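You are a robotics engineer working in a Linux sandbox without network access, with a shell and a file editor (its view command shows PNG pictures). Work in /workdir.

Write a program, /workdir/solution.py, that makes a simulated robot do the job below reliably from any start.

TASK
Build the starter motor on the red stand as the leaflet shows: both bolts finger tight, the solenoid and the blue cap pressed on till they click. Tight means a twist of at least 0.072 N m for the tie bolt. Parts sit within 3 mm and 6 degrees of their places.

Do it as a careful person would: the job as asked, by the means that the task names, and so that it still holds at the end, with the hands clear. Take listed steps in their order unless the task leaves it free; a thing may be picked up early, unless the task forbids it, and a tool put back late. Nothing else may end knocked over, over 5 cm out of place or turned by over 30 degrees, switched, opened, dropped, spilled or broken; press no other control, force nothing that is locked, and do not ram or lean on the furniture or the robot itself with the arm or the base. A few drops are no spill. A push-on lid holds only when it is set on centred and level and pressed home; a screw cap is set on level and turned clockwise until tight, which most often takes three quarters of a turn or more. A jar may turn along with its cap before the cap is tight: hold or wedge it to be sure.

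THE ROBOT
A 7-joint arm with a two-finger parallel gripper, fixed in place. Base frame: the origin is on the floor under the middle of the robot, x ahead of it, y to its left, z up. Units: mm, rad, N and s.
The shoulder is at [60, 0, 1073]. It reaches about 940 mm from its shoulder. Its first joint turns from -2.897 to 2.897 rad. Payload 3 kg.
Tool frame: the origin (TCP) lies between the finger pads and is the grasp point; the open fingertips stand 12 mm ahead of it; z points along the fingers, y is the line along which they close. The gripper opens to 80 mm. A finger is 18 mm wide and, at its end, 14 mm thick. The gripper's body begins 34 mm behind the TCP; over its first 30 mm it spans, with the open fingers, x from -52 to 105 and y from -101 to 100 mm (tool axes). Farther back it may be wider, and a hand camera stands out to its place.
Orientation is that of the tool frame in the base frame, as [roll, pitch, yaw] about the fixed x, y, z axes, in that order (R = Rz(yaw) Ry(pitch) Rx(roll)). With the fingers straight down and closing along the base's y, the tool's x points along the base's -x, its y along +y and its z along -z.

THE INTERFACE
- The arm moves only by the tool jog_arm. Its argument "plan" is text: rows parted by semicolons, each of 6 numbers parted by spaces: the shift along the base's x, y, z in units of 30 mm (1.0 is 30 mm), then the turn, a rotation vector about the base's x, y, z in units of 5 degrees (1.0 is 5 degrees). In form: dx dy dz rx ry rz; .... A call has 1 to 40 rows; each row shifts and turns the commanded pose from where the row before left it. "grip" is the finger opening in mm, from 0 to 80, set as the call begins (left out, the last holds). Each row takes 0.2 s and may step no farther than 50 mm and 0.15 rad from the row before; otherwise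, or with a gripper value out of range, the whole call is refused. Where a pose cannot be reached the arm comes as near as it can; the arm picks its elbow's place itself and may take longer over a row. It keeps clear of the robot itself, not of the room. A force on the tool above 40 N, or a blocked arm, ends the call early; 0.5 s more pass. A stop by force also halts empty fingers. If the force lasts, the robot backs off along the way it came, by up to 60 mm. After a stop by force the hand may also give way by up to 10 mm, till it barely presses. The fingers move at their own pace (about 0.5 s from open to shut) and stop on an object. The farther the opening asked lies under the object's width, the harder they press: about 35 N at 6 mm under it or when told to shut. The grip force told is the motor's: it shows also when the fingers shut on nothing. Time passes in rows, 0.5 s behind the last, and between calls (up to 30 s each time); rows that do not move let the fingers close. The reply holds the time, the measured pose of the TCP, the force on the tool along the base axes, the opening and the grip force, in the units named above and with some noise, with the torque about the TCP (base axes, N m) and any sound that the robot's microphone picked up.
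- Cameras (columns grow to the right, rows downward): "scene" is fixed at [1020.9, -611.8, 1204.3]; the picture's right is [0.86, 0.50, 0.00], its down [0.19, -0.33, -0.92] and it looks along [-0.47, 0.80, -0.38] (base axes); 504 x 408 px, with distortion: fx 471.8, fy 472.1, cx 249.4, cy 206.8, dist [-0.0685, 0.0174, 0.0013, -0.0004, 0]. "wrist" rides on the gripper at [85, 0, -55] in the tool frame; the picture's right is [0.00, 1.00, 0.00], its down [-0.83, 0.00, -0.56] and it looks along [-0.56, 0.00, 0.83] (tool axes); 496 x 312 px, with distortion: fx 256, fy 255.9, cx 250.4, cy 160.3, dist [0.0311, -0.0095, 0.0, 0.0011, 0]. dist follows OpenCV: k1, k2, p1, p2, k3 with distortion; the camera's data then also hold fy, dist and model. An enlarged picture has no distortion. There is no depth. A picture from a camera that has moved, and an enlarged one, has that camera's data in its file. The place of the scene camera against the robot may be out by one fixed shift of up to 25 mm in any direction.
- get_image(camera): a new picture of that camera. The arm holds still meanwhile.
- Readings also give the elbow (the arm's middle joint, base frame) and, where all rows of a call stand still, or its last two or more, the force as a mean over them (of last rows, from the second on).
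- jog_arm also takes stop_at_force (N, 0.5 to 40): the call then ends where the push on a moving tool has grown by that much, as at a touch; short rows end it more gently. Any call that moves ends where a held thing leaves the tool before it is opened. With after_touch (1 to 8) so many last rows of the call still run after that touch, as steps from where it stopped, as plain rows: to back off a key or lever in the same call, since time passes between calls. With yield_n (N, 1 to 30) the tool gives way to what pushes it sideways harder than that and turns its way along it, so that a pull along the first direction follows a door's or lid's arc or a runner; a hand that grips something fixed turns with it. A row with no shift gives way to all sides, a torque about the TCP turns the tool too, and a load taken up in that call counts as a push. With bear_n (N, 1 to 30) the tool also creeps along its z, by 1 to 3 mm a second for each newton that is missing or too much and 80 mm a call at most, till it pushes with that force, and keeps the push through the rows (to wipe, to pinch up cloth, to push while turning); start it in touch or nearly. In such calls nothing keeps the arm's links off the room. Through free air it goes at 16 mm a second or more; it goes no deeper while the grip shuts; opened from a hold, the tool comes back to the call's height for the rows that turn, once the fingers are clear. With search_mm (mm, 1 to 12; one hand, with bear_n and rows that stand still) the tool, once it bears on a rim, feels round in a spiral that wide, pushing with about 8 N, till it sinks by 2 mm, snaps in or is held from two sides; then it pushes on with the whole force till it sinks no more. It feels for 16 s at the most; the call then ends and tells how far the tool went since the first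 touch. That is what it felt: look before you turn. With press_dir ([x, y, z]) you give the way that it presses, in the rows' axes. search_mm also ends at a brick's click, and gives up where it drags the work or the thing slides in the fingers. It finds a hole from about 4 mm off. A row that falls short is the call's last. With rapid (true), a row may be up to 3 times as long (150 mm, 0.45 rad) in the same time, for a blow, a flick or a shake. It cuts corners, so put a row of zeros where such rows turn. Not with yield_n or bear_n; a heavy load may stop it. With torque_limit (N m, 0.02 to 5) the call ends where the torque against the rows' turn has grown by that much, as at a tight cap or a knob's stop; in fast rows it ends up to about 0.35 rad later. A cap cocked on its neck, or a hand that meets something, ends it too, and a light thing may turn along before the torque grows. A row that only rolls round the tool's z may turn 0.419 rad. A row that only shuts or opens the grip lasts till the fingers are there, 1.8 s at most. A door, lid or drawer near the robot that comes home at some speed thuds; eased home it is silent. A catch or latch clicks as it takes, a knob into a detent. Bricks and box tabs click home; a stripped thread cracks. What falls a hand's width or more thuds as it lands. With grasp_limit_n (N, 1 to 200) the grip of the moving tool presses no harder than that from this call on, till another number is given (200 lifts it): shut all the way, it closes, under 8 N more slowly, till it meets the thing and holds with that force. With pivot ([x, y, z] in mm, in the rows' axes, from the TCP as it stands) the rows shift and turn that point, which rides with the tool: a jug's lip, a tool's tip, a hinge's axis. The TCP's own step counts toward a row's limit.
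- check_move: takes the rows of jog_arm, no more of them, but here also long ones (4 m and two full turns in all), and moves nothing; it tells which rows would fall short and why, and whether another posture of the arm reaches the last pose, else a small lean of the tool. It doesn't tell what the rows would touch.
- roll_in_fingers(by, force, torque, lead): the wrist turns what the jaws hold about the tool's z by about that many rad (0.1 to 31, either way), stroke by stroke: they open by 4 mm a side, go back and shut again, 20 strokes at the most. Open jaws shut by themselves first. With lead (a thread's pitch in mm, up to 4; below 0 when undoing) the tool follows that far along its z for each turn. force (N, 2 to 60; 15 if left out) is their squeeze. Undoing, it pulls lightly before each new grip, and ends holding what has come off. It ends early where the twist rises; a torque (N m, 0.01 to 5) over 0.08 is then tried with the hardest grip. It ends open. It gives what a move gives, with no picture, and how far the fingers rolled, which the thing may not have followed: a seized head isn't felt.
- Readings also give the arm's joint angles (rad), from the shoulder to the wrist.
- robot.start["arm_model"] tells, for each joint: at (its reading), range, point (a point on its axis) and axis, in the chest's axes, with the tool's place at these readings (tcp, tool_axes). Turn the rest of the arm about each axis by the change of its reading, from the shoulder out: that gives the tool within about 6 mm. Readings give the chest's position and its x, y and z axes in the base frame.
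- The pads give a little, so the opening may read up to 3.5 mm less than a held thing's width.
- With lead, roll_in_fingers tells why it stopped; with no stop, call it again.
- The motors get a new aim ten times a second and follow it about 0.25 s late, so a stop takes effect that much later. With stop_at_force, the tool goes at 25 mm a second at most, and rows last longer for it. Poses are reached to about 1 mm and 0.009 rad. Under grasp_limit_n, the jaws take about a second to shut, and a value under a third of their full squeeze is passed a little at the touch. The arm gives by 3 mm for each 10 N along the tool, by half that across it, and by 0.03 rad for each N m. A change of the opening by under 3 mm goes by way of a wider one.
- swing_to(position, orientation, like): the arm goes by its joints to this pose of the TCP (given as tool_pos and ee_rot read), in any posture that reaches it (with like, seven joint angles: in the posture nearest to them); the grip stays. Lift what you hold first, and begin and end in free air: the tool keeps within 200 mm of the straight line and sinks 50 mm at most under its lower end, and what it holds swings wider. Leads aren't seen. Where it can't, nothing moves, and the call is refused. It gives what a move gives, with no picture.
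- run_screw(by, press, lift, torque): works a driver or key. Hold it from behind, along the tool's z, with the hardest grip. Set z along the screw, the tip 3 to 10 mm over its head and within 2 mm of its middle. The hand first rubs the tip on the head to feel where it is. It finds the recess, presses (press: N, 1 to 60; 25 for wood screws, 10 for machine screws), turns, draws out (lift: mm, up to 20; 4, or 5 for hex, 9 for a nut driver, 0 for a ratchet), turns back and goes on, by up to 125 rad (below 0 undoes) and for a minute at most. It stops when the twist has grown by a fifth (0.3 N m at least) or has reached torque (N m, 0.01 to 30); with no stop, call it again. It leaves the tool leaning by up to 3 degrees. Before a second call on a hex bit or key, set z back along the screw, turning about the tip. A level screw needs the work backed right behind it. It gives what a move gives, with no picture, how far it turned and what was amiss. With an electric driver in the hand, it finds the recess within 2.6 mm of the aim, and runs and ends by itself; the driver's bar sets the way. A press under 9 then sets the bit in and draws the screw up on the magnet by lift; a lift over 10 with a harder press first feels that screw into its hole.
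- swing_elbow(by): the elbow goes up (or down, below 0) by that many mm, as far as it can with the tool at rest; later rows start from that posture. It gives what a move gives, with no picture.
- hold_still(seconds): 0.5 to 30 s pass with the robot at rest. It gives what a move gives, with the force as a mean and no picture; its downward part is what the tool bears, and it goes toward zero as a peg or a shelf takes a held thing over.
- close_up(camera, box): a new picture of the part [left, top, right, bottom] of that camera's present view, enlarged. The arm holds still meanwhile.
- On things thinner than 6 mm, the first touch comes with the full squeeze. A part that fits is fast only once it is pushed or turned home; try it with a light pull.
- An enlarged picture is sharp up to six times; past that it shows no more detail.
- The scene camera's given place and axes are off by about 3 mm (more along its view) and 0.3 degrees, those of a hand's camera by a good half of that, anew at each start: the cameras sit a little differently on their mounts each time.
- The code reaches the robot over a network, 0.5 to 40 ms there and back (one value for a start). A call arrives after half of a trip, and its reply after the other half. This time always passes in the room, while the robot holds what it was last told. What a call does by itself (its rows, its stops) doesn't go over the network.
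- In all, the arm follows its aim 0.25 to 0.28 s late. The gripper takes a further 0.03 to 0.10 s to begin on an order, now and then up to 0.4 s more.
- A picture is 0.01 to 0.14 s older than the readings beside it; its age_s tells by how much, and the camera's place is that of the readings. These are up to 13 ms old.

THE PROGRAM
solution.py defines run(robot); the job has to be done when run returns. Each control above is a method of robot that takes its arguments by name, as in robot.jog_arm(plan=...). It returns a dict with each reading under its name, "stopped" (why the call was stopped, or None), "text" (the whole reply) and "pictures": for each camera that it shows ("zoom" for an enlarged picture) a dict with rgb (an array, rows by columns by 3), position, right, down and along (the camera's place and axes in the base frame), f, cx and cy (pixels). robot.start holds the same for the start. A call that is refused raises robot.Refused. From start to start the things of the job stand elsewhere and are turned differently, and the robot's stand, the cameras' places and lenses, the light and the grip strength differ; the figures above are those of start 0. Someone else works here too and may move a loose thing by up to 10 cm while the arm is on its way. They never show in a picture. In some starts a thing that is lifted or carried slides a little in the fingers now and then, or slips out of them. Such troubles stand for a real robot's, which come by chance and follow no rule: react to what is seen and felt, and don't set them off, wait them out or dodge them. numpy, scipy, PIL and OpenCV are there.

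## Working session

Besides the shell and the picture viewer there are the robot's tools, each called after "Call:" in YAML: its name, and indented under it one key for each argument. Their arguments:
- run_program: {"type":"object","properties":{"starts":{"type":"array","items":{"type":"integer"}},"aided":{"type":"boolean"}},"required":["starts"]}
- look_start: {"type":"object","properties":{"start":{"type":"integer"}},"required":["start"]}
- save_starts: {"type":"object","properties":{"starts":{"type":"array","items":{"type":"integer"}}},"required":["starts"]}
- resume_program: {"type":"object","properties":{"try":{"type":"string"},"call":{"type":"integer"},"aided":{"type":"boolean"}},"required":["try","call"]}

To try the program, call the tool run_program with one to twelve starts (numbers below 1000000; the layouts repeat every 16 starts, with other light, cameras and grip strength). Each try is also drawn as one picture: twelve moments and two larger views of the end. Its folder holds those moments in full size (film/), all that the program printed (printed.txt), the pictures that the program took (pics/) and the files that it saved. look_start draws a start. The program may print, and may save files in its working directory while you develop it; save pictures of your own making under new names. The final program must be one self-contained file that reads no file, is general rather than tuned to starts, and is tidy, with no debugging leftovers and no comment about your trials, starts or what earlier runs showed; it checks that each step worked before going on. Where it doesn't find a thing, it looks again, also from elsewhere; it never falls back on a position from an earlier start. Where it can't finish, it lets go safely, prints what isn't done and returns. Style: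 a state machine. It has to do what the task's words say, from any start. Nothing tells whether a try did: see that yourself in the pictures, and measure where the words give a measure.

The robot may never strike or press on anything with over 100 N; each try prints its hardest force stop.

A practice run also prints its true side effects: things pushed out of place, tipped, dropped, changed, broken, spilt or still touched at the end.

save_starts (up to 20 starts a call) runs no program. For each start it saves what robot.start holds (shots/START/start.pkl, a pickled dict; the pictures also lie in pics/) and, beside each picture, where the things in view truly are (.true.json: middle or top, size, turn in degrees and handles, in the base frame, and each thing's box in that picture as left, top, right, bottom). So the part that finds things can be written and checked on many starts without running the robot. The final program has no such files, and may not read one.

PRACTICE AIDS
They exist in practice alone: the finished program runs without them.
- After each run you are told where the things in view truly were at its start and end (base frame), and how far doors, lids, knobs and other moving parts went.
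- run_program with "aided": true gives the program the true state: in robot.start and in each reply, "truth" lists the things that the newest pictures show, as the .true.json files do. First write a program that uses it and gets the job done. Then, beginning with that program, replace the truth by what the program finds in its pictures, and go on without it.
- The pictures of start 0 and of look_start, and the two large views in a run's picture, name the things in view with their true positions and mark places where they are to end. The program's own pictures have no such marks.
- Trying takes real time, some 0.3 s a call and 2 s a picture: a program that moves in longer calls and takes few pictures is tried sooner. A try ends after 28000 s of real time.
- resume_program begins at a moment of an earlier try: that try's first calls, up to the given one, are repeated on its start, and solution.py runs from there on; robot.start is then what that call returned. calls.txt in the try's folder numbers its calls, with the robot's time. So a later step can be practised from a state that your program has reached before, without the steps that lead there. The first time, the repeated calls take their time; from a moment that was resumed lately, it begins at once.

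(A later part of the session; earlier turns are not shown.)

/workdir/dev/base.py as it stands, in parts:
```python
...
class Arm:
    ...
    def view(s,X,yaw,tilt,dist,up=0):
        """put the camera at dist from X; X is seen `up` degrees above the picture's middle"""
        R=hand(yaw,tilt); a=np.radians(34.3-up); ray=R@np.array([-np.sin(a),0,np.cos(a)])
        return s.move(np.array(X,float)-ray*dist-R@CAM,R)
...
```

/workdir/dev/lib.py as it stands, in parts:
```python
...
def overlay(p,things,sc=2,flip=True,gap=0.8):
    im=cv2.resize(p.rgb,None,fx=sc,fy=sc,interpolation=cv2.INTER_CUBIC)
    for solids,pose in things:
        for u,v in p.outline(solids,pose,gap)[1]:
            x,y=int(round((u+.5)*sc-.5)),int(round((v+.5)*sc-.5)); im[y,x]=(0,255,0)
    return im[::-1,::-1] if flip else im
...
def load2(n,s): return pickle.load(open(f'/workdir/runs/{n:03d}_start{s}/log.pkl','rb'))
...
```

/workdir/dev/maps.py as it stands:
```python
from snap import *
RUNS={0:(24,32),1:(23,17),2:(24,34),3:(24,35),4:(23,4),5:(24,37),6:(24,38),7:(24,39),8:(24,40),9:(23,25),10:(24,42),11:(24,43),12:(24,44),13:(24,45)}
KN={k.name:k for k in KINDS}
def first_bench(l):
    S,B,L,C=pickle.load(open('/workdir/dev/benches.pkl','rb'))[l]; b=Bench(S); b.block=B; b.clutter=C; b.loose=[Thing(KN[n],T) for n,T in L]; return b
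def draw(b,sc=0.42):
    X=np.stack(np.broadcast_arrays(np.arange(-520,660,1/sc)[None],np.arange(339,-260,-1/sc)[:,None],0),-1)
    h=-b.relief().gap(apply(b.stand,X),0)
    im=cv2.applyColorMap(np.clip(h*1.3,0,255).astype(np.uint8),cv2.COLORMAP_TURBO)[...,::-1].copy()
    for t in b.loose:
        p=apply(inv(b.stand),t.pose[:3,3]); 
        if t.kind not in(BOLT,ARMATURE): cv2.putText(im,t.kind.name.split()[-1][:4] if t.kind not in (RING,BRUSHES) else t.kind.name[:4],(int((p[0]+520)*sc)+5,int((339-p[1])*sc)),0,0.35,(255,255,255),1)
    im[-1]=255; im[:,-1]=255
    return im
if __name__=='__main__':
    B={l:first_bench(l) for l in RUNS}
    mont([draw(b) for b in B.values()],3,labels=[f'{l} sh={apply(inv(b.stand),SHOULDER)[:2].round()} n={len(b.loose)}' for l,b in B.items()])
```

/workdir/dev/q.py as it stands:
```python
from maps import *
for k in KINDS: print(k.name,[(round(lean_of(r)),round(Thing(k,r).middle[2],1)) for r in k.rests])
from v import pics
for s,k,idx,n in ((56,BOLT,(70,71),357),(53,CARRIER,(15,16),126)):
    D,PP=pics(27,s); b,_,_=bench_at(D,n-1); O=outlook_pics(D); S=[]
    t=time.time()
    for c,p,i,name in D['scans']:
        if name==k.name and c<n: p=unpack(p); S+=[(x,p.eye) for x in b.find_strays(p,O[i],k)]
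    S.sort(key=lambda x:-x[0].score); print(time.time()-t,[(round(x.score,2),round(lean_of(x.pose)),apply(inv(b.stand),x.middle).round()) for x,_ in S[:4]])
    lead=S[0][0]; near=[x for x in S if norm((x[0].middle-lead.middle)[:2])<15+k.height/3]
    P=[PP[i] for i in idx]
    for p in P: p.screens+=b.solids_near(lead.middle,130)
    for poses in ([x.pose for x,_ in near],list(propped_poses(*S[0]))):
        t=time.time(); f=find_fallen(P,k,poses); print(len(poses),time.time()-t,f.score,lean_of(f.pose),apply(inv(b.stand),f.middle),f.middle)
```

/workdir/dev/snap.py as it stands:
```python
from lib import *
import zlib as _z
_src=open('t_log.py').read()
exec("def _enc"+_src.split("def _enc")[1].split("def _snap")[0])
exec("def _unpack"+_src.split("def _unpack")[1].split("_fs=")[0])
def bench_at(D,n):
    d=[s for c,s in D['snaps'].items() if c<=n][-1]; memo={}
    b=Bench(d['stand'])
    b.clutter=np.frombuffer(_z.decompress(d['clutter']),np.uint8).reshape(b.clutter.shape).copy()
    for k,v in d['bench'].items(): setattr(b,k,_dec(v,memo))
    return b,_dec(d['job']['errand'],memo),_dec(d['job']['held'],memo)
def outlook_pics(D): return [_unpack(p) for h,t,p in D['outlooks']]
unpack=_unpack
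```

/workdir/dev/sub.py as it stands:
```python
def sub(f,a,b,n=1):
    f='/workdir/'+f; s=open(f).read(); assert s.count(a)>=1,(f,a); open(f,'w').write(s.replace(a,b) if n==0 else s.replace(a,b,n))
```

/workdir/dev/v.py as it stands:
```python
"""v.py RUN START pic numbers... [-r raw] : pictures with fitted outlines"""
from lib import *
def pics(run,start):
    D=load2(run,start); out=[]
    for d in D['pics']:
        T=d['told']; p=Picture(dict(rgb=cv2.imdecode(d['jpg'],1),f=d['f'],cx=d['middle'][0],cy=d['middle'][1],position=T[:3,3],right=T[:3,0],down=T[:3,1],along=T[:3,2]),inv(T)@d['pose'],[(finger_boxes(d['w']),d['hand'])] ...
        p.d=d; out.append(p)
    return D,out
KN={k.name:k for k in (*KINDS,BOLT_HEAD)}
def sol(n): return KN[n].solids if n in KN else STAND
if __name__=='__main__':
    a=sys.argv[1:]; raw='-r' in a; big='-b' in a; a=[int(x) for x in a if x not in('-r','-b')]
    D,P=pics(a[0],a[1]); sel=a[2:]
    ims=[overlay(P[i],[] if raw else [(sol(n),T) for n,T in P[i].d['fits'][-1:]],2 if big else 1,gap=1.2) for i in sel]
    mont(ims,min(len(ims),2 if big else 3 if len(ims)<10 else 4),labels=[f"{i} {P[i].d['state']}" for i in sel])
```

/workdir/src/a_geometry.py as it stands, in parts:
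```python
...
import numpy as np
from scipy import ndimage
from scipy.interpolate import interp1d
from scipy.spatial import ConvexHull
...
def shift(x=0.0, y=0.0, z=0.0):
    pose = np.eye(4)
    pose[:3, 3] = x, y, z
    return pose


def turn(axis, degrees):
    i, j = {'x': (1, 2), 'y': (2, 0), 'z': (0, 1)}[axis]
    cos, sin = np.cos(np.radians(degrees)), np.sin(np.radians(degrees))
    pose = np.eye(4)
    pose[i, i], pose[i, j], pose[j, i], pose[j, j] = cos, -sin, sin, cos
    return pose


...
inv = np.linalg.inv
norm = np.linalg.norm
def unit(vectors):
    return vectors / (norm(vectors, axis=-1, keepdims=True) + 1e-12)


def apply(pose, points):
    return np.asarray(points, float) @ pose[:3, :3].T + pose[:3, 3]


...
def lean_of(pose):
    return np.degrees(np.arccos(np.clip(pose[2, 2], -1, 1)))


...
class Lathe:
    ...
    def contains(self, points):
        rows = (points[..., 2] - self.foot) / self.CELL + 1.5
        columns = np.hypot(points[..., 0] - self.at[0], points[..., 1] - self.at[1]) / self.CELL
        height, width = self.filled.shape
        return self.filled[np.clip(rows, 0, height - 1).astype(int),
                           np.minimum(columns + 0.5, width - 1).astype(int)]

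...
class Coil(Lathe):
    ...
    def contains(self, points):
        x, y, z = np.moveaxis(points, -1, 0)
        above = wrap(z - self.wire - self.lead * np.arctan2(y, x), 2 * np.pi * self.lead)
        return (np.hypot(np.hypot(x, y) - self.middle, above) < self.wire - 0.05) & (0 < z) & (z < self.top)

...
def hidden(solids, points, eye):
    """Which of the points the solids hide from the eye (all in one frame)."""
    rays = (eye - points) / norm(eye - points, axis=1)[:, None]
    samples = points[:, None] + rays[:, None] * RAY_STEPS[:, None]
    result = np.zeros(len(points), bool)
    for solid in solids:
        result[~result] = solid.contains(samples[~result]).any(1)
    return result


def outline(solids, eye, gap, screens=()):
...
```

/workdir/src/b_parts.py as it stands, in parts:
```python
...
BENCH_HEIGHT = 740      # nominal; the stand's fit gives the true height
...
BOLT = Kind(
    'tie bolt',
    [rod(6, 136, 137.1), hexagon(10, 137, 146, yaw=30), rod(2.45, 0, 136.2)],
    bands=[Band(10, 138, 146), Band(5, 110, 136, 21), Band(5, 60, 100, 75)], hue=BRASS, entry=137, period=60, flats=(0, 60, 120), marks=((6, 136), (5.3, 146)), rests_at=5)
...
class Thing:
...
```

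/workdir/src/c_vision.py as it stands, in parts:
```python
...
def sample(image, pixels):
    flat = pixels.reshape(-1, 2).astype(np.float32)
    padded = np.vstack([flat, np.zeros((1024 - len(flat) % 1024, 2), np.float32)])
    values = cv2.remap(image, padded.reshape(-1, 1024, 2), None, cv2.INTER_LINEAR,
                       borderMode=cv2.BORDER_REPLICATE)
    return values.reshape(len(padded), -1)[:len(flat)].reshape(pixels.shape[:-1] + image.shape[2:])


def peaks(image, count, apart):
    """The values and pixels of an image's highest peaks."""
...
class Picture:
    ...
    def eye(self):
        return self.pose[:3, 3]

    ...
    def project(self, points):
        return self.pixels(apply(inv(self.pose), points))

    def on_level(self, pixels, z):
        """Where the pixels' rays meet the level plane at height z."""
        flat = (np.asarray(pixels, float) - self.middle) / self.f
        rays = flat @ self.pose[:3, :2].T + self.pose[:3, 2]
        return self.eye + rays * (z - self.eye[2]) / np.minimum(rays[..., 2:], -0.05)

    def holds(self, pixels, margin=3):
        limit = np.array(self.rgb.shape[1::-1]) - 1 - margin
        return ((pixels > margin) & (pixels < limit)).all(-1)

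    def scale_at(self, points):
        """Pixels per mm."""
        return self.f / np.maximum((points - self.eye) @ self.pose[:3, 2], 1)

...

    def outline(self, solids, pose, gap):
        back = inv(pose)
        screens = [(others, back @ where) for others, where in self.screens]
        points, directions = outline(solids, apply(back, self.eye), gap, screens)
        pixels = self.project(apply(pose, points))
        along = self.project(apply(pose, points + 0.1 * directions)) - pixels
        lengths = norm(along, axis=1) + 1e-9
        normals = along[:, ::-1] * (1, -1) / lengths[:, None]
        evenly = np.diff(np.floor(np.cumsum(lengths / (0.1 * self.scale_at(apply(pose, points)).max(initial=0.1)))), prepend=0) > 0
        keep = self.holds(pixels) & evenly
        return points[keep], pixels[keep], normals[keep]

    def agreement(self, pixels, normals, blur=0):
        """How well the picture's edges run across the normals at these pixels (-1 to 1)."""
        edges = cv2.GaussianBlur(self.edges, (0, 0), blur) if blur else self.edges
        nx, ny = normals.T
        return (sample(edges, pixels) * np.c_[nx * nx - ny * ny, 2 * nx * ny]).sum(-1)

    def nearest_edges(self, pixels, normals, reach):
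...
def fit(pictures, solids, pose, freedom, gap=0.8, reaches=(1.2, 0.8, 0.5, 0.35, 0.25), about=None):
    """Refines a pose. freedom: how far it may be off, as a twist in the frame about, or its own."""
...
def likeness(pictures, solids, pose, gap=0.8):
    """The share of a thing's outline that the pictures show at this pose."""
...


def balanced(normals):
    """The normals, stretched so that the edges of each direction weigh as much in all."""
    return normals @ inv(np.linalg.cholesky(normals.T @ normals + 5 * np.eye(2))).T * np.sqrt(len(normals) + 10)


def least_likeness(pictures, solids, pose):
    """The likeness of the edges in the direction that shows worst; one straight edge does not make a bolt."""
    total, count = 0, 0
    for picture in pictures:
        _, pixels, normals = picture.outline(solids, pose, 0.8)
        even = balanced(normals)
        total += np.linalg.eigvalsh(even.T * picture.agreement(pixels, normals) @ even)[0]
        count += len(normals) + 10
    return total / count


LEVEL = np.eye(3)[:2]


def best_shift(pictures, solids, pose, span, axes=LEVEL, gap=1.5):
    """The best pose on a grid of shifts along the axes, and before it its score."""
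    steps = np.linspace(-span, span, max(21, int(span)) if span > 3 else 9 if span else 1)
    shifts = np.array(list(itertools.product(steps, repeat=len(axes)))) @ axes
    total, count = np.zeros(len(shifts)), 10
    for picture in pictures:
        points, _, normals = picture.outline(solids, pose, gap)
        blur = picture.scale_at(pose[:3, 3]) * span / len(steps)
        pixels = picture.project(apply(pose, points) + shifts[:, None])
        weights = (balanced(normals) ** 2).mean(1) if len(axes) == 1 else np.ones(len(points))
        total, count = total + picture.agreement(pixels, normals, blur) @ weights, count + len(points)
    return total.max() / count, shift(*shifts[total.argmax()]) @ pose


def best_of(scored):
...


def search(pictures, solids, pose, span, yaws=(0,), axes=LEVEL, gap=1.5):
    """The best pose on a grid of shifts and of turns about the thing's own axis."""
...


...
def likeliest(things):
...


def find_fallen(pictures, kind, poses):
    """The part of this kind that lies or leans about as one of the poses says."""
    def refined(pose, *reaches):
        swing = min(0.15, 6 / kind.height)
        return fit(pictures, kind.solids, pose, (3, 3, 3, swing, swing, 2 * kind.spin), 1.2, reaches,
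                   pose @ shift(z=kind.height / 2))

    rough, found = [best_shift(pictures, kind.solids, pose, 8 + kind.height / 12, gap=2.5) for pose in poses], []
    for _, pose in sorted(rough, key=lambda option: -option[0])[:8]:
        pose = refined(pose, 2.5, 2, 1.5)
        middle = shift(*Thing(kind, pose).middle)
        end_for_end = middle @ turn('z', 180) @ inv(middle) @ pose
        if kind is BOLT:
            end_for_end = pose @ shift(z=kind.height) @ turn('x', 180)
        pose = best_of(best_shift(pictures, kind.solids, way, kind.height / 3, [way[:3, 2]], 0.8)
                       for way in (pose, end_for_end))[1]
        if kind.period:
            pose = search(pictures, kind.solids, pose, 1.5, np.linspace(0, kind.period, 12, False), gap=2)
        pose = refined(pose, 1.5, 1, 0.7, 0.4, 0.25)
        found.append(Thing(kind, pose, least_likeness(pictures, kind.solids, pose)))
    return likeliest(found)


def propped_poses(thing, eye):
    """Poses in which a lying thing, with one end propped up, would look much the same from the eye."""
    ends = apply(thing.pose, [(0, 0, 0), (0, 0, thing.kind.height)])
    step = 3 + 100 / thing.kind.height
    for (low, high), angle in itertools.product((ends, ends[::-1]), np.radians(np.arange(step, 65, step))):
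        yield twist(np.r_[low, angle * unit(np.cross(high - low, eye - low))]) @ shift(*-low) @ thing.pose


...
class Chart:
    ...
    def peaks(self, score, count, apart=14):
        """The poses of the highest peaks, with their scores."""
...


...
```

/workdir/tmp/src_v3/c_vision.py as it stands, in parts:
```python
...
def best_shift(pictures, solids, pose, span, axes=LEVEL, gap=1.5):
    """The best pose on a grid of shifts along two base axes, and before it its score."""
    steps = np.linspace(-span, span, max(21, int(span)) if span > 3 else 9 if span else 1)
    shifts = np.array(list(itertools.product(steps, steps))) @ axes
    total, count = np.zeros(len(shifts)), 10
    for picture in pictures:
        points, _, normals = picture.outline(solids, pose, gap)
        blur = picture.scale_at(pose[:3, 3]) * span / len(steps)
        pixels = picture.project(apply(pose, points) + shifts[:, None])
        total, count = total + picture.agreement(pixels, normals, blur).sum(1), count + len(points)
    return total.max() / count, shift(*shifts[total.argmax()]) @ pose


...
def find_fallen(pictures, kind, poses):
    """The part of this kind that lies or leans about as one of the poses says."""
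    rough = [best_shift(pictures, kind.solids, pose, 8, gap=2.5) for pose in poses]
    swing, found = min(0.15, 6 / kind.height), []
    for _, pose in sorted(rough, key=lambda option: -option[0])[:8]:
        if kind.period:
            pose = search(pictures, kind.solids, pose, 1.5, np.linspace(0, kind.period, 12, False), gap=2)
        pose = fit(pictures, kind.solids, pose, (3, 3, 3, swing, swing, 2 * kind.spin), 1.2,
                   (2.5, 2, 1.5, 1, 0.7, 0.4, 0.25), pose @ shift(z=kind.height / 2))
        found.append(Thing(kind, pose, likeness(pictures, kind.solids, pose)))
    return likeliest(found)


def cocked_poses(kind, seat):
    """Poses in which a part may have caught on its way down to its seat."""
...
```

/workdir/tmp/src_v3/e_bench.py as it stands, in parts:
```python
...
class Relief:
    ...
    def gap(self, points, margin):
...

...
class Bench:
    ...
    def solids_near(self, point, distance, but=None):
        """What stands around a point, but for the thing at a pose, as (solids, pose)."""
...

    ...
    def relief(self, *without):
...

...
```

```bash
cd /workdir/dev; python3 -c "
from sub import sub
sub('src/a_geometry.py','return [(norm(self.corners, axis=1).max(), z) for z in (self.foot, self.top)]','return np.array([(norm(self.corners, axis=1).max(), z) for z in (self.foot, self.top)])')"; python3 q.py | tail -14
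```

```text
field yoke [(0, np.float64(33.9)), (90, np.float64(29.9)), (180, np.float64(33.9))]
brush ring [(0, np.float64(7.8)), (180, np.float64(8.0)), (98, np.float64(24.9))]
rear bracket [(0, np.float64(14.5)), (90, np.float64(30.0)), (180, np.float64(14.5)), (149, np.float64(17.6))]
tie bolt [(89, np.float64(4.4))]
solenoid core [(90, np.float64(11.0)), (0, np.float64(28.0))]
return spring [(0, np.float64(10.0)), (90, np.float64(5.7))]
solenoid can [(0, np.float64(41.0)), (180, np.float64(41.0)), (90, np.float64(21.9))]
blue cap [(0, np.float64(7.0)), (180, np.float64(7.0)), (90, np.float64(13.4))]
38.0880708694458 [(np.float64(0.61), 89, array([93., 53., 55.])), (np.float64(0.61), 89, array([91., 55., 55.])), (np.float64(0.59), 89, array([94., 55., 55.])), (np.float64(0.45), 89, array([101.,  72.,   4.]))]
9 11.92578387260437 0.24401269251389895 88.57570900930125 [54.07 98.96  5.33] [492.85 537.56 744.91]
34 12.524274349212646 0.22821453845450804 101.93723329259002 [42.27 73.11 79.48] [466.22 527.65 819.06]
29.23996329307556 [(np.float64(0.4), 136, array([-124.,  108.,   30.])), (np.float64(0.38), 136, array([-124.,  108.,   30.])), (np.float64(0.32), 136, array([-123.,  107.,   30.])), (np.float64(0.32), 136, array([-123.,  108.,   30.]))]
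46 11.567255973815918 0.5594735823734779 134.9343434730339 [-123.15  107.42   28.77] [409.74 562.14 768.83]
28 10.33344316482544 0.5588770662991078 134.9643070741959 [-123.11  107.41   28.9 ] [409.76 562.11 768.96]
```

```bash
cd /workdir/dev; cat > q1.py <<'E'
from maps import *
from v import pics
k=BOLT;D,PP=pics(27,56); b,_,_=bench_at(D,356); P=[PP[70],PP[71]]
T=max((T for _,T in D['pics'][70]['fits']),key=lambda T:likeness(P,k.solids,T))
for p in P: p.screens+=b.solids_near(Thing(k,T).middle,130)
import cProfile,pstats
pr=cProfile.Profile(); pr.enable()
f=find_fallen(P,k,[T]); pr.disable(); print(f.score,f.middle)
pstats.Stats(pr).sort_stats('tottime').print_stats(6)
ims=[overlay(p,[(k.solids,f.pose)],3,gap=1.2) for p in P]
cv2.imwrite('../tmp/m.png',np.hstack([ims[0][200:650,280:900],ims[1][250:700,700:1200]])[...,::-1])
for d in range(-16,17,2): T=f.pose@shift(z=d); print(d,round(least_likeness(P,k.solids,T),2),round(likeness(P,k.solids,T),2),end=' | ')
E
python3 q1.py | cut -c1-400
```

```text
0.24712114624569562 [492.53 537.94 744.88]
         116392 function calls (115594 primitive calls) in 1.137 seconds

   Ordered by: internal time
   List reduced from 190 to 6 due to restriction <6>

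   ncalls  tottime  percall  cumtime  percall filename:lineno(function)
     2786    0.391    0.000    0.391    0.000 {method 'reduce' of 'numpy.ufunc' objects}
      912    0.251    0.000    0.276    0.000 /workdir/src/a_geometry.py:105(contains)
      576    0.204    0.000    0.979    0.002 /workdir/src/a_geometry.py:241(hidden)
      432    0.110    0.000    0.476    0.001 /workdir/src/a_geometry.py:209(distance)
     2970    0.015    0.000    0.015    0.000 {method 'astype' of 'numpy.ndarray' objects}
     1709    0.013    0.000    0.014    0.000 /workdir/src/a_geometry.py:53(apply)


-16 -0.27 0.48 | -14 -0.29 0.49 | -12 -0.11 0.52 | -10 0.01 0.53 | -8 -0.07 0.5 | -6 -0.24 0.44 | -4 -0.13 0.45 | -2 0.03 0.47 | 0 0.25 0.51 | 2 0.2 0.5 | 4 0.1 0.48 | 6 0.07 0.48 | 8 0.05 0.46 | 10 -0.0 0.44 | 12 -0.06 0.43 | 14 -0.07 0.41 | 16 -0.05 0.41 | 
```

View /workdir/tmp/m.png

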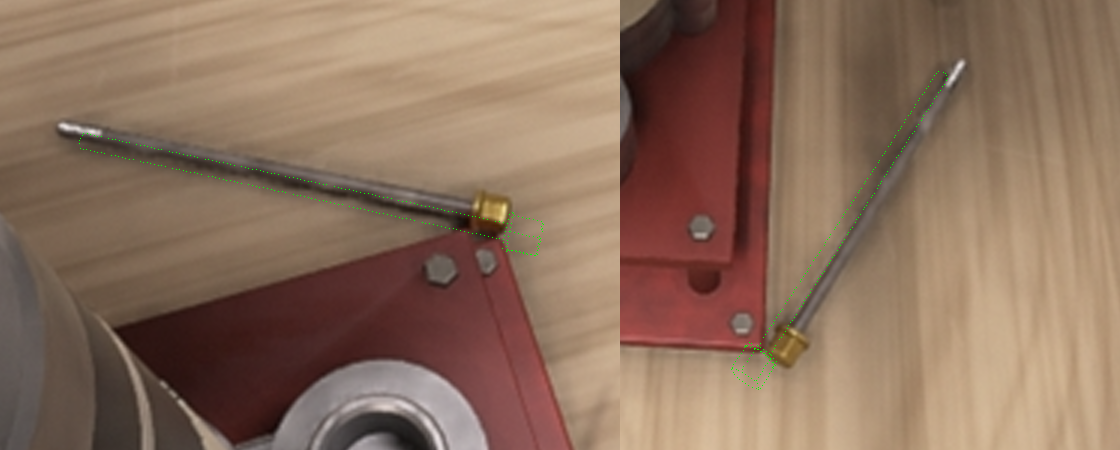

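```bash
cd /workdir/dev; cat > q2.py <<'E'
from sub import sub
A,B,C='src/a_geometry.py','src/b_parts.py','src/c_vision.py'
sub(C,"axes=LEVEL, gap=1.5):\n    \"\"\"The best pose on a grid of shifts along the axes,","axes=LEVEL, gap=1.5, balance=False):\n    \"\"\"The best pose on a grid of shifts along two axes,")
sub(C,"itertools.product(steps, repeat=len(axes))","itertools.product(steps, steps)")
sub(C,"if len(axes) == 1 else","if balance else")
s=open('/workdir/'+C).read()
i,j=s.index('    rough, found = [best_shift(pictures, kind.solids, pose, 8 +'),s.index('def propped_poses')
s=s[:i]+'''    rough, found = [best_shift(pictures, kind.solids, pose, 8 + kind.height / 12, gap=2.5) for pose in poses], []
    for _, pose in sorted(rough, key=lambda option: -option[0])[:6]:
        pose = refined(pose, 2.5, 2, 1.5)
        if 20 < lean_of(pose) < 160:
            axes = np.array([pose[:3, 2], unit(np.cross(pose[:3, 2], (0, 0, 1))) / 7])
            pose = best_of(best_shift(pictures, kind.solids, way, kind.height / 3, axes, 1, balance=True)
                           for way in (pose, pose @ shift(z=kind.height) @ turn('x', 180)))[1]
        if kind.period:
            pose = search(pictures, kind.solids, pose, 1.5, np.linspace(0, kind.period, 12, False), gap=2)
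        pose = refined(pose, 1.5, 1, 0.7, 0.4, 0.25)
        found.append(Thing(kind, pose, least_likeness(pictures, kind.solids, pose)))
    return likeliest(found)


'''+s[j:]
open('/workdir/'+C,'w').write(s)
sub(A,'''    for solid in solids:
        result[~result] = solid.contains(samples[~result]).any(1)
    return result
''','''    for solid in solids:
        level = (solid.foot < samples[..., 2]) & (samples[..., 2] < solid.top) & ~result[:, None]
        result[np.nonzero(level)[0][solid.contains(samples[level])]] = True
    return result
''')
E
python3 q2.py; python3 q1.py | cut -c1-400; python3 q.py | tail -6
```

```text
0.24597698702224646 [492.56 537.99 744.85]
         119091 function calls (118293 primitive calls) in 0.752 seconds

   Ordered by: internal time
   List reduced from 193 to 6 due to restriction <6>

   ncalls  tottime  percall  cumtime  percall filename:lineno(function)
      576    0.268    0.000    0.398    0.001 /workdir/src/a_geometry.py:241(hidden)
      222    0.073    0.000    0.073    0.000 /workdir/src/c_vision.py:46(pixels)
     1708    0.063    0.000    0.064    0.000 /workdir/src/a_geometry.py:53(apply)
     1443    0.060    0.000    0.060    0.000 {method 'reduce' of 'numpy.ufunc' objects}
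     1344    0.053    0.000    0.053    0.000 {method 'nonzero' of 'numpy.ndarray' objects}
       15    0.049    0.003    0.520    0.035 /workdir/src/c_vision.py:185(best_shift)


-16 -0.25 0.48 | -14 -0.29 0.49 | -12 -0.12 0.52 | -10 0.01 0.53 | -8 -0.06 0.5 | -6 -0.24 0.44 | -4 -0.14 0.45 | -2 0.02 0.47 | 0 0.25 0.51 | 2 0.2 0.5 | 4 0.1 0.48 | 6 0.07 0.48 | 8 0.05 0.46 | 10 -0.0 0.44 | 12 -0.06 0.43 | 14 -0.07 0.41 | 16 -0.04 0.41 | 
26.716689109802246 [(np.float64(0.61), 89, array([93., 53., 55.])), (np.float64(0.61), 89, array([91., 55., 55.])), (np.float64(0.59), 89, array([94., 55., 55.])), (np.float64(0.45), 89, array([101.,  72.,   4.]))]
9 5.114489316940308 0.25682899616090854 88.51619073274313 [ 56.47 102.92   3.83] [497.34 538.66 743.42]
34 5.597479343414307 0.23342581522219324 101.96600488360423 [42.36 73.15 79.37] [466.3  527.62 818.95]
17.446457624435425 [(np.float64(0.4), 136, array([-124.,  108.,   30.])), (np.float64(0.38), 136, array([-124.,  108.,   30.])), (np.float64(0.32), 136, array([-123.,  107.,   30.])), (np.float64(0.32), 136, array([-123.,  108.,   30.]))]
46 4.783398628234863 0.5591136662917042 134.99134921583428 [-123.13  107.42   28.87] [409.76 562.13 768.93]
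28 4.210558652877808 0.5589243446738622 134.9151564777565 [-123.13  107.43   28.89] [409.77 562.13 768.95]
```

View /workdir/tmp/m.png

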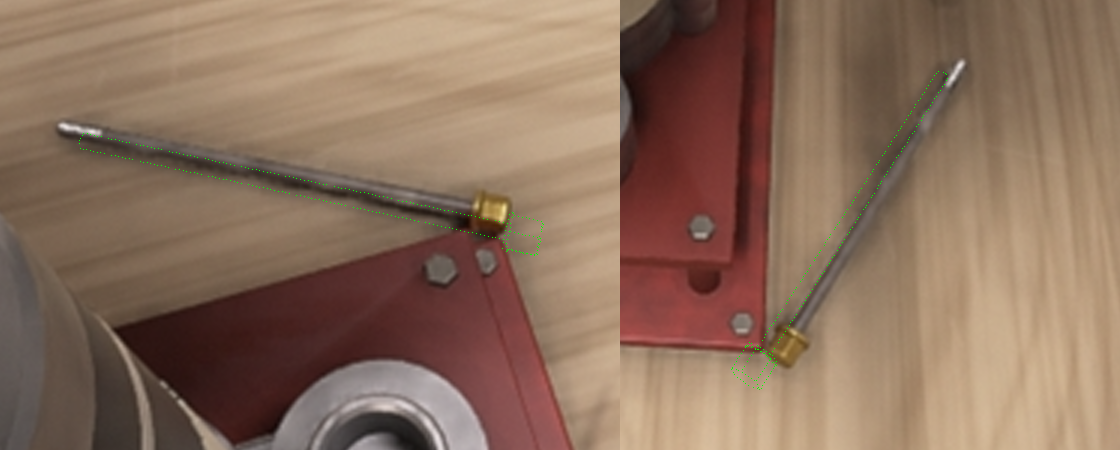

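```bash
cd /workdir/dev; cat > q3.py <<'E'
from maps import *
from v import pics
k=BOLT;D,PP=pics(27,56); b,_,_=bench_at(D,356); P=[PP[70],PP[71]]
def tri(px):
    A=0;B=0
    for p,(x,y) in zip(P,px):
        u=np.array([(496*3-1-x+.5)/3-.5,(312*3-1-y+.5)/3-.5]); d=unit(p.on_level(u,740)-p.eye); M=np.eye(3)-np.outer(d,d); A=A+M; B=B+M@p.eye
    return np.linalg.solve(A,B)
tip=tri([(337,328),(1043,312)]); head=tri([(788,415),(863,612)]); print(tip,head,norm(head-tip),[p.scale_at(tip) for p in P])
z=unit(head-tip); y=unit(np.cross((0,0,1),z)); T=shift(*tip); T[:3,:3]=np.c_[np.cross(y,z),y,z]
for p in P: p.screens+=b.solids_near(Thing(k,T).middle,130)
T=fit(P,k.solids,T,(3,3,3,.04,.04,.1),1.2,(0.7,0.4,0.25),T@shift(z=73))
for yaw in range(0,60,10): print(round(least_likeness(P,k.solids,T@turn('z',yaw)),2),round(likeness(P,k.solids,T@turn('z',yaw)),2),end=' | ')
print()
for d in range(-4,5): U=T@shift(z=d); print(d,round(least_likeness(P,k.solids,U),2),round(likeness(P,k.solids,U),2),end=' | ')
ims=[overlay(p,[(k.solids,T)],6,gap=0.8) for p in P]
cv2.imwrite('../tmp/m.png',np.vstack([ims[0][600:900,620:1640],ims[1][600:1250,1400:2420]])[...,::-1])
E
python3 q3.py
```

```text
[474.52 621.29 740.1 ] [514.88 480.37 743.24] 146.61765983847982 [np.float64(1.0427332188244118), np.float64(0.8166622450397633)]
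0.15 0.57 | 0.13 0.57 | 0.16 0.58 | 0.14 0.58 | 0.16 0.58 | 0.17 0.57 | 
-4 -0.32 0.47 | -3 -0.18 0.5 | -2 -0.06 0.53 | -1 0.03 0.55 | 0 0.15 0.57 | 1 0.15 0.56 | 2 0.05 0.53 | 3 -0.03 0.5 | 4 -0.17 0.47 | 
```

View /workdir/tmp/m.png

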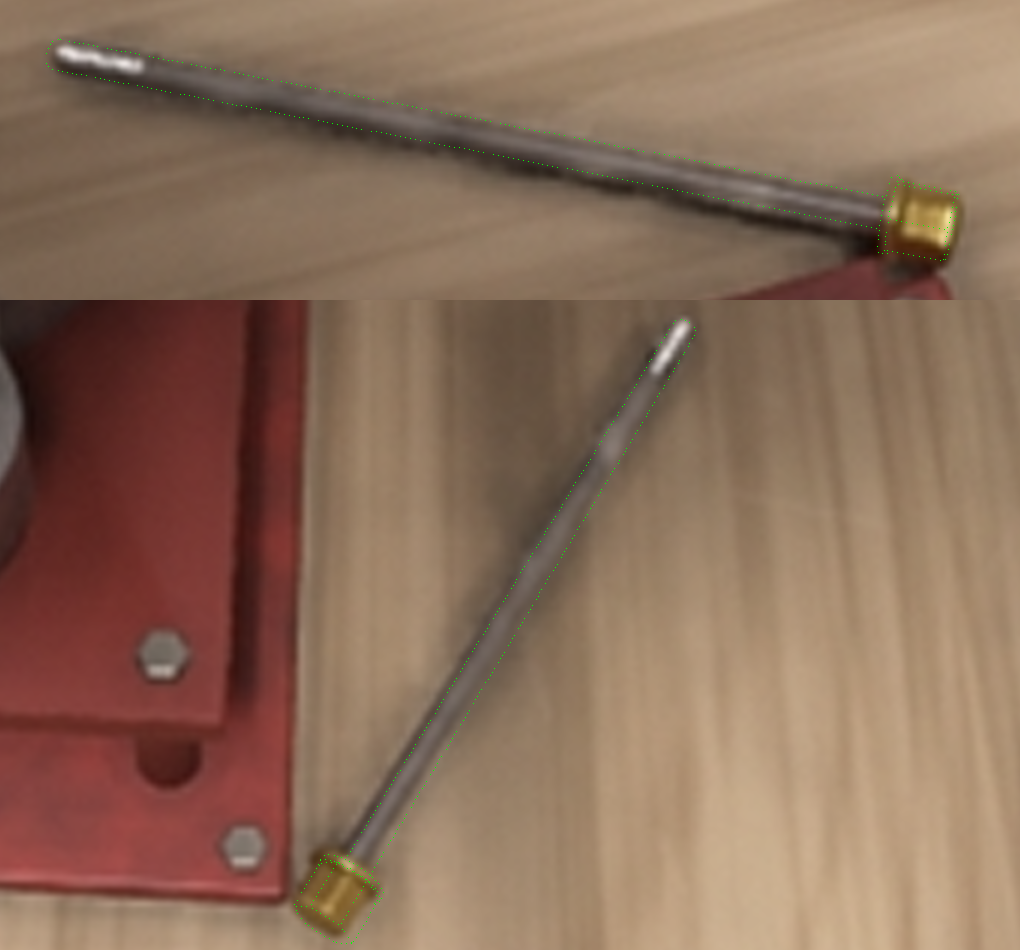

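```bash
cd /workdir/dev; cat > q2.py <<'E'
from sub import sub
A,B,C,E='src/a_geometry.py','src/b_parts.py','src/c_vision.py','src/e_bench.py'
sub(C,", gap=1.5, balance=False):",", gap=1.5):")
sub(C,'''        weights = (balanced(normals) ** 2).mean(1) if balance else np.ones(len(points))
        total, count = total + picture.agreement(pixels, normals, blur) @ weights, count + len(points)
''','''        total, count = total + picture.agreement(pixels, normals, blur).sum(1), count + len(points)
''')
s=open('/workdir/'+C).read()
i,j=s.index('def balanced'),s.index('LEVEL = ')
s=s[:i]+s[j:]
s=s.replace('axes, 1, balance=True)','axes)').replace('least_likeness(','likeness(')
s=s.replace('''        nx, ny = normals.T
        return (sample(edges, pixels) * np.c_[nx * nx - ny * ny, 2 * nx * ny]).sum(-1)
''','''        nx, ny = np.moveaxis(normals, -1, 0)
        return (sample(edges, pixels) * np.stack([nx * nx - ny * ny, 2 * nx * ny], -1)).sum(-1)
''')
s=s.replace('''    def outline(self, solids, pose, gap):
''','''    def wipe_known_edges(self):
        """Wipes out the edges of the things that are known to be in view."""
        known = np.zeros(self.rgb.shape[:2], np.uint8)
        for solids, pose in self.screens:
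            columns, rows = self.outline(solids, pose, 1)[1].round().astype(int).T
            known[rows, columns] = 1
        width = 3 + 2 * int(1.2 * self.f / (self.eye[2] - BENCH_HEIGHT))
        self.edges = self.edges * (1 - cv2.dilate(known, np.ones((width, width))))[..., None]

    def outline(self, solids, pose, gap):
''')
s=s.replace('''def propped_poses(''','''def brass_spots(pictures, bench_hue):
    """Places at which two of the pictures show brass, no larger than a bolt's head."""
    rays = []
    for picture in pictures:
        brass = np.clip((picture.hues - bench_hue) @ (-0.5, 1), 0, 0.4)
        size = 3.5 * picture.f / (picture.eye[2] - BENCH_HEIGHT)
        spots = cv2.GaussianBlur(brass, (0, 0), size) - 1.5 * cv2.GaussianBlur(brass, (0, 0), 3 * size)
        rays.append([(picture.eye, unit(picture.on_level(pixel, 0) - picture.eye))
                     for value, pixel in peaks(spots, 4, int(4 * size)) if value > 0.02])
    for first, second in itertools.combinations(rays, 2):
        for (eye, ray), (other_eye, other_ray) in itertools.product(first, second):
            near, far = np.linalg.lstsq(np.c_[ray, -other_ray], other_eye - eye, rcond=None)[0]
            ends = eye + near * ray, other_eye + far * other_ray
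            if norm(ends[0] - ends[1]) < 6 and ends[0][2] > BENCH_HEIGHT - 10:
                yield np.mean(ends, 0)


def find_bolt(pictures, head):
    """The bolt whose head is at this place, whichever way it points."""
    yaws, leans = np.radians(np.mgrid[0:360:1.5, 0:170:1.5])
    axes = np.dstack([np.cos(yaws) * np.sin(leans), np.sin(yaws) * np.sin(leans), np.cos(leans)])
    shafts, scores = head - axes[:, :, None] * np.arange(12, 142, 8)[:, None], 0
    for picture in pictures:
        pixels = picture.project(shafts)
        normals = unit(pixels[:, :, -1:] - pixels[:, :, :1])[..., ::-1] * (1, -1)
        aside = normals * picture.scale_at(shafts)[..., None] * BOLT.solids[2].radius
        for side in (pixels - aside, pixels + aside):
            scores = scores + (picture.agreement(side, normals, picture.scale_at(head)) * picture.holds(side)).mean(2)
    found = []
    for _, (lean, yaw) in peaks(scores * (shafts[:, :, -1, 2] > BENCH_HEIGHT - 6), 4, 3):
        frame = shift(*head) @ turn('z', 1.5 * yaw) @ turn('y', 1.5 * lean)
        pose = search(pictures, BOLT.solids, frame @ shift(z=-141), 1.5, BOLT.yaws[::3])
        pose = fit(pictures, BOLT.solids, pose, (1, 1, 1, 0.02, 0.02, 0.1), 1.2, (1.5, 1, 0.7, 0.4), frame)
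        found.append(Thing(BOLT, pose, likeness(pictures, BOLT.solids, pose)))
    return likeliest(found)


def propped_poses(''')
open('/workdir/'+C,'w').write(s)
E
python3 q2.py; cat > q.py <<'E'
from maps import *
from v import pics
for run,ss in ((26,None),(27,None)):
  for d in sorted(glob.glob(f'/workdir/runs/{run:03d}_start*')):
    s=int(d.split('start')[1].split('_')[0]); 
    try: D=load2(run,s)
    except Exception: continue
    ns=sorted({p['n'] for p in D['pics'] if p['state']=='examine'})
    if not ns: continue
    PP=pics(run,s)[1]
    for n in ns:
        idx=[i for i,p in enumerate(D['pics']) if p['n']==n and p['state']=='examine']; P=[PP[i] for i in idx]
        fits=D['pics'][idx[0]]['fits']; k=KN[fits[0][0]]; b,_,_=bench_at(D,n-1)
        for p in P: p.screens+=b.solids_near(Thing(k,fits[0][1]).middle,130)
        sc,T=best_of((likeness(P,k.solids,T),T) for _,T in fits)
        if sc<0.25 and k is not BOLT: continue
        t=time.time()
        for p in P: p.wipe_known_edges()
        print(run,s,n,idx,k.name,f'{sc:.2f} -> {likeness(P,k.solids,T):.2f}',round(lean_of(T)),apply(inv(b.stand),Thing(k,T).middle).round(),round(time.time()-t,1))
        if k is BOLT:
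            for h in brass_spots(P,b.hue):
                if b.solids_near(h,1): print('     known',apply(inv(b.stand),h).round()); continue
                t=time.time(); f=find_bolt(P,h); print('     head',apply(inv(b.stand),h).round(1),round(f.score,2),round(lean_of(f.pose)),f.middle,round(time.time()-t,1))
E
python3 q.py
```

```text
26 15 199 [36, 37] planet gear 0.59 -> 0.59 0 [-145.  166.    6.] 0.2
26 15 590 [116, 117] return spring 0.43 -> 0.43 89 [36. 29. 56.] 0.9
26 15 609 [122, 123] return spring 0.40 -> 0.39 88 [35. 26. 56.] 0.9
26 15 648 [134, 135] return spring 0.34 -> 0.34 92 [32. 30. 56.] 0.9
26 34 217 [39, 40] bearing disc 0.81 -> 0.81 0 [ 221. -119.    6.] 0.1
26 34 269 [52, 53] field yoke 0.76 -> 0.76 0 [-30. 190.  34.] 0.1
27 48 173 [29, 30] planet gear 0.59 -> 0.39 0 [-10. -10. 104.] 0.3
27 48 204 [37, 38] planet gear 0.61 -> 0.38 0 [-11. -10. 104.] 0.3
27 48 425 [86, 87] tie bolt 0.28 -> 0.26 89 [-315.   28.   56.] 0.1
27 48 429 [88, 89] tie bolt -0.13 -> -0.12 89 [-203.  146.    4.] 0.1
27 48 433 [90, 91] tie bolt 0.16 -> 0.14 88 [-43.  34.  55.] 0.8
27 48 437 [92, 93] tie bolt 0.28 -> 0.07 89 [32. 57.  4.] 0.6
27 48 441 [94, 95] tie bolt 0.00 -> 0.01 88 [-332.   87.    4.] 0.1
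27 48 457 [96, 97] tie bolt -0.09 -> -0.09 88 [-151.  168.    5.] 0.1
27 48 461 [98, 99] tie bolt 0.21 -> 0.21 88 [-301.  306.    4.] 0.0
27 48 465 [100, 101] tie bolt 0.30 -> 0.25 88 [-318.   35.   54.] 0.1
27 48 469 [102, 103] tie bolt 0.12 -> 0.12 88 [-95. 363.   4.] 0.0
27 48 473 [104, 105] tie bolt 0.19 -> 0.17 88 [-64.  53.   4.] 0.7
27 48 478 [106, 107] tie bolt 0.16 -> 0.19 88 [-63. -15.   4.] 0.7
27 48 482 [108, 109] tie bolt 0.21 -> 0.12 89 [ 25. -23.   4.] 0.7
     known [150. -21.   9.]
27 48 486 [110, 111] tie bolt 0.22 -> 0.22 88 [-303.  226.    5.] 0.0
27 48 502 [112, 113] tie bolt 0.51 -> 0.42 88 [-244.   97.    4.] 0.1
     known [-228.   67.  141.]
     head [-196.5   54.9  111.2] 0.19 58 [499.75 414.6  815.78] 0.9
     known [-231.   66.  145.]
     head [-223.4   67.6  147. ] 0.21 13 [493.76 487.81 820.79] 0.9
     head [-192.7   56.4  120.5] 0.24 55 [500.27 415.39 821.97] 0.9
     known [-227.   67.  151.]
     head [-199.1   55.4  127.2] 0.26 54 [500.44 419.97 827.58] 0.8
27 49 233 [39, 40] bearing disc 0.85 -> 0.85 0 [ 50. 119.   6.] 0.4
27 51 225 [39, 40] bearing disc 0.84 -> 0.84 0 [249.  42.   7.] 0.1
27 51 402 [77, 78] tie bolt 0.45 -> 0.14 88 [-238.   95.   55.] 0.1
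     head [-228.6   69.9  144.1] 0.43 75 [345.89 740.28 866.65] 0.8
     head [-234.4   67.   139.6] 0.17 15 [389.6  681.54 814.21] 0.8
27 53 149 [21, 22] planet carrier 0.30 -> 0.01 71 [-14.  22.  66.] 0.2
27 56 288 [56, 57] brush ring 0.64 -> 0.64 1 [239. -96.   7.] 0.1
27 56 357 [70, 71] tie bolt 0.41 -> 0.41 89 [72. 95.  5.] 0.5
     head [105.5  75.6   8. ] 0.56 86 [494.99 549.75 742.58] 1.3
27 59 334 [64, 65] brush ring 0.71 -> 0.71 1 [  12. -109.    8.] 0.6
27 59 357 [68, 69] brush ring 0.71 -> 0.71 0 [  15. -107.    8.] 0.6
27 59 381 [72, 73] brush ring 0.68 -> 0.68 1 [  17. -101.    8.] 0.6
27 60 166 [25, 26] planet gear 0.43 -> 0.43 0 [-185.  -85.    6.] 0.2
27 60 358 [66, 67] armature 0.65 -> 0.00 90 [12. 42. 21.] 0.5
27 61 148 [19, 20] planet gear 0.58 -> 0.58 0 [-165.  -68.    6.] 0.4
27 61 355 [63, 64] rear bracket 0.60 -> 0.60 1 [232.  34.  14.] 0.1
27 61 445 [81, 82] tie bolt 0.23 -> 0.19 89 [19. 61. 55.] 0.7
27 61 449 [83, 84] tie bolt 0.17 -> 0.14 89 [-74.  33.  55.] 0.9
27 61 453 [85, 86] tie bolt 0.78 -> 0.31 89 [-240.   94.   54.] 0.1
     head [-232.6   61.7  155.6] 0.25 85 [252.78 655.2  889.93] 0.8
     head [-240.    54.   130.1] 0.29 93 [243.61 657.62 873.89] 0.8
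     head [-237.5   57.9  145.8] 0.18 79 [245.33 656.12 873.02] 0.7
     head [-229.8   61.4  141.8] 0.15 85 [251.85 650.89 876.22] 0.7
     head [-228.2   65.2  157.7] 0.26 23 [278.39 604.39 834.61] 0.8
     head [-234.2   58.8  133.7] 0.29 11 [285.5  599.38 806.66] 0.8
     head [-233.6   52.9  132.3] 0.21 84 [241.35 649.8  865.23] 0.8
     head [-231.8   57.3  149. ] 0.24 87 [250.63 655.27 885.22] 0.9
     head [-239.7   47.5  118.8] 0.21 92 [235.25 653.   860.72] 0.9
     head [-236.4   53.8  139.5] 0.23 87 [246.08 654.08 875.68] 0.9
```

```bash
cd /workdir/dev; cat > q2.py <<'E'
from sub import sub
A,B,C,E='src/a_geometry.py','src/b_parts.py','src/c_vision.py','src/e_bench.py'
sub(A,'from scipy import ndimage\n','from scipy import linalg, ndimage\n')
sub(C,'''LEVEL = ''','''def least_likeness(pictures, solids, pose):
    """The likeness of the edges in the direction that shows worst, which no straight edge can feign."""
    shares, counts = [], []
    for picture in pictures:
        _, pixels, normals = picture.outline(solids, pose, 0.8)
        shown = normals.T * picture.agreement(pixels, normals) @ normals
        shares.append(linalg.eigvalsh(shown, normals.T @ normals + 5 * np.eye(2))[0])
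        counts.append(len(pixels) + 10)
    return np.average(shares, weights=counts)


LEVEL = ''')
sub(C,'''        found.append(Thing(kind, pose, likeness(pictures, kind.solids, pose)))
    return likeliest(found)


def brass''','''        found.append(Thing(kind, pose, least_likeness(pictures, kind.solids, pose)))
    return likeliest(found)


def brass''')
sub(C,"def find_bolt(pictures, head):","def find_bolt(pictures, head, relief):")
sub(C,'''    found = []
    for _, (lean, yaw) in peaks(scores * (shafts[:, :, -1, 2] > BENCH_HEIGHT - 6), 4, 3):
''','''    borne = (relief.gap(shafts, 0).min(2) < 12) & (shafts[:, :, -1, 2] > relief.floor - 3)
    found = []
    for _, (lean, yaw) in peaks((scores + 1) * borne, 4, 3):
''')
E
python3 q2.py; cd ..; for s in 58 59 60; do echo == $s; grep -v '^ *#' runs/027_start$s/log.txt | awk '/^LOCATE planet carrier/,/^LOCATE ring/' | awk '/^INSPECT/{p=1} /^(TICK|LOCATE|CHOOSE)/{p=0} p' | cut -c1-100; done
```

```text
== 58
INSPECT planet carrier call=115 cpu=62 real=448
  see [15, 16] 0.70 stand[0.14 -0.98 44.20 -0.05 0.32 119.96] 
INSPECT planet gear call=136 cpu=67 real=485
  see [20, 21] 0.53 stand[-0.29 13.30 97.87 0.00 0.00 -14.78] 
  see [20, 21] 0.53 stand[-0.30 13.30 97.85 -0.00 0.00 -14.75] 
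INSPECT planet gear call=157 cpu=70 real=519
  see [25, 26] 0.58 stand[-12.08 -6.99 97.57 0.03 0.01 150.35] 
  see [25, 26] 0.59 stand[0.25 14.12 97.65 -0.03 0.01 6.06] 
  see [25, 26] 0.59 stand[-12.08 -7.02 97.52 0.06 0.02 150.43] 
INSPECT planet gear call=178 cpu=75 real=581
  see [30, 31] 0.50 stand[12.68 -6.81 97.78 -0.05 -0.01 -81.49] 
  see [30, 31] 0.47 stand[-0.90 14.08 97.69 -0.02 0.02 12.01] 
  see [30, 31] 0.39 stand[-11.58 -8.14 97.74 0.06 0.01 155.92] 
  see [30, 31] 0.50 stand[12.67 -6.79 97.73 -0.10 -0.01 -81.64] 
  AGAIN the part does not sit right
INSPECT planet gear call=201 cpu=80 real=622
  see [35, 36] 0.58 stand[12.39 -6.23 97.65 -0.03 0.02 -89.81] 
  see [35, 36] 0.52 stand[-1.66 14.59 97.52 -0.01 0.03 12.08] 
  see [35, 36] 0.48 stand[-12.21 -8.01 97.55 0.07 0.01 155.66] 
  see [35, 36] 0.64 stand[12.30 -6.22 97.47 -0.06 0.03 -89.81] 
  AGAIN the part does not sit right
INSPECT planet gear call=224 cpu=84 real=658
  see [40, 41] 0.58 stand[12.43 -7.75 98.13 -0.03 0.03 -89.55] 
  see [40, 41] 0.47 stand[-0.47 13.93 97.95 0.02 0.03 30.99] 
  see [40, 41] 0.47 stand[-12.26 -8.03 97.83 0.09 -0.02 175.65] 
  see [40, 41] 0.58 stand[12.45 -7.76 98.18 -0.06 0.05 -89.49] 
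== 59
INSPECT planet carrier call=119 cpu=57 real=426
  see [15, 16] 0.70 stand[0.55 0.14 44.27 -0.10 0.00 119.76] 
INSPECT planet gear call=142 cpu=61 real=477
  see [20, 21] 0.59 stand[1.16 14.80 97.75 -0.03 -0.01 21.68] 
  see [20, 21] 0.59 stand[1.12 14.85 97.64 -0.05 -0.00 21.74] 
INSPECT planet gear call=162 cpu=66 real=532
  see [25, 26] 0.55 stand[-13.14 -5.65 97.96 -0.00 0.03 -99.04] 
  see [25, 26] 0.29 stand[1.60 14.34 97.84 -0.03 -0.03 39.04] 
  see [25, 26] 0.55 stand[-13.13 -5.64 97.95 -0.00 0.06 -99.06] 
INSPECT planet gear call=187 cpu=71 real=572
  see [30, 31] 0.44 stand[12.14 -7.10 97.83 -0.01 0.05 -38.94] 
  see [30, 31] 0.48 stand[1.30 15.41 97.84 -0.05 -0.02 41.10] 
  see [30, 31] 0.39 stand[-12.78 -5.02 97.80 -0.02 0.07 -96.89] 
  see [30, 31] 0.44 stand[12.09 -7.09 97.79 -0.02 0.09 -38.95] 
  AGAIN the part does not sit right
INSPECT planet gear call=209 cpu=75 real=603
  see [35, 36] 0.48 stand[12.84 -7.55 97.96 -0.02 0.03 -29.66] 
  see [35, 36] 0.48 stand[1.69 14.63 97.81 -0.06 -0.02 41.21] 
  see [35, 36] 0.43 stand[-12.27 -5.86 97.84 -0.05 0.09 -96.20] 
  see [35, 36] 0.48 stand[12.83 -7.53 97.96 -0.05 0.06 -29.61] 
  AGAIN the part does not sit right
INSPECT planet gear call=231 cpu=79 real=643
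  see [40, 41] 0.50 stand[12.74 -6.61 98.15 -0.02 0.03 -29.96] 
  see [40, 41] 0.48 stand[0.94 14.89 98.02 -0.06 -0.03 42.54] 
  see [40, 41] 0.42 stand[-12.23 -5.83 97.99 -0.06 0.11 -93.05] 
  see [40, 41] 0.51 stand[12.73 -6.62 98.17 -0.04 0.07 -29.95] 
== 60
INSPECT planet carrier call=119 cpu=53 real=396
  see [15, 16] 0.66 stand[-0.97 -0.41 43.71 0.12 0.22 119.97] 
INSPECT planet gear call=141 cpu=58 real=452
  see [20, 21] 0.47 stand[-0.52 13.57 97.43 0.00 0.03 45.06] 
  see [20, 21] 0.52 stand[-0.58 13.63 97.26 -0.00 0.05 45.09] 
INSPECT planet gear call=184 cpu=72 real=542
  see [30, 31] 0.52 stand[-12.30 -8.02 97.62 0.02 -0.02 44.91] 
  see [30, 31] 0.39 stand[-0.94 13.85 97.33 0.00 0.04 48.70] 
  see [30, 31] 0.54 stand[-12.27 -7.97 97.54 0.03 -0.06 44.83] 
INSPECT planet gear call=205 cpu=77 real=578
  see [35, 36] 0.47 stand[12.47 -5.27 97.74 -0.00 -0.01 -74.56] 
  see [35, 36] 0.42 stand[-2.17 14.40 97.27 -0.00 0.03 51.59] 
  see [35, 36] 0.37 stand[-12.16 -7.74 97.63 0.04 -0.04 47.83] 
  see [35, 36] 0.49 stand[12.42 -5.23 97.68 -0.02 -0.01 -74.49] 
  AGAIN the part does not sit right
INSPECT planet gear call=228 cpu=81 real=613
  see [40, 41] 0.54 stand[12.33 -6.37 97.56 0.02 -0.01 -74.90] 
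  see [40, 41] 0.49 stand[-2.12 13.62 97.38 0.01 0.02 73.34] 
  see [40, 41] 0.43 stand[-12.21 -8.60 97.49 0.03 -0.04 47.53] 
  see [40, 41] 0.55 stand[12.27 -6.36 97.34 0.04 -0.02 -74.85] 
  AGAIN the part does not sit right
INSPECT planet gear call=254 cpu=86 real=654
  see [45, 46] 0.54 stand[12.21 -7.93 97.36 -0.01 -0.02 -74.93] 
  see [45, 46] 0.47 stand[-0.46 13.51 97.28 0.02 0.02 90.83] 
  see [45, 46] 0.47 stand[-12.39 -7.84 97.21 0.01 -0.04 65.00] 
  see [45, 46] 0.58 stand[12.07 -7.95 96.99 -0.01 -0.03 -74.84] 
```

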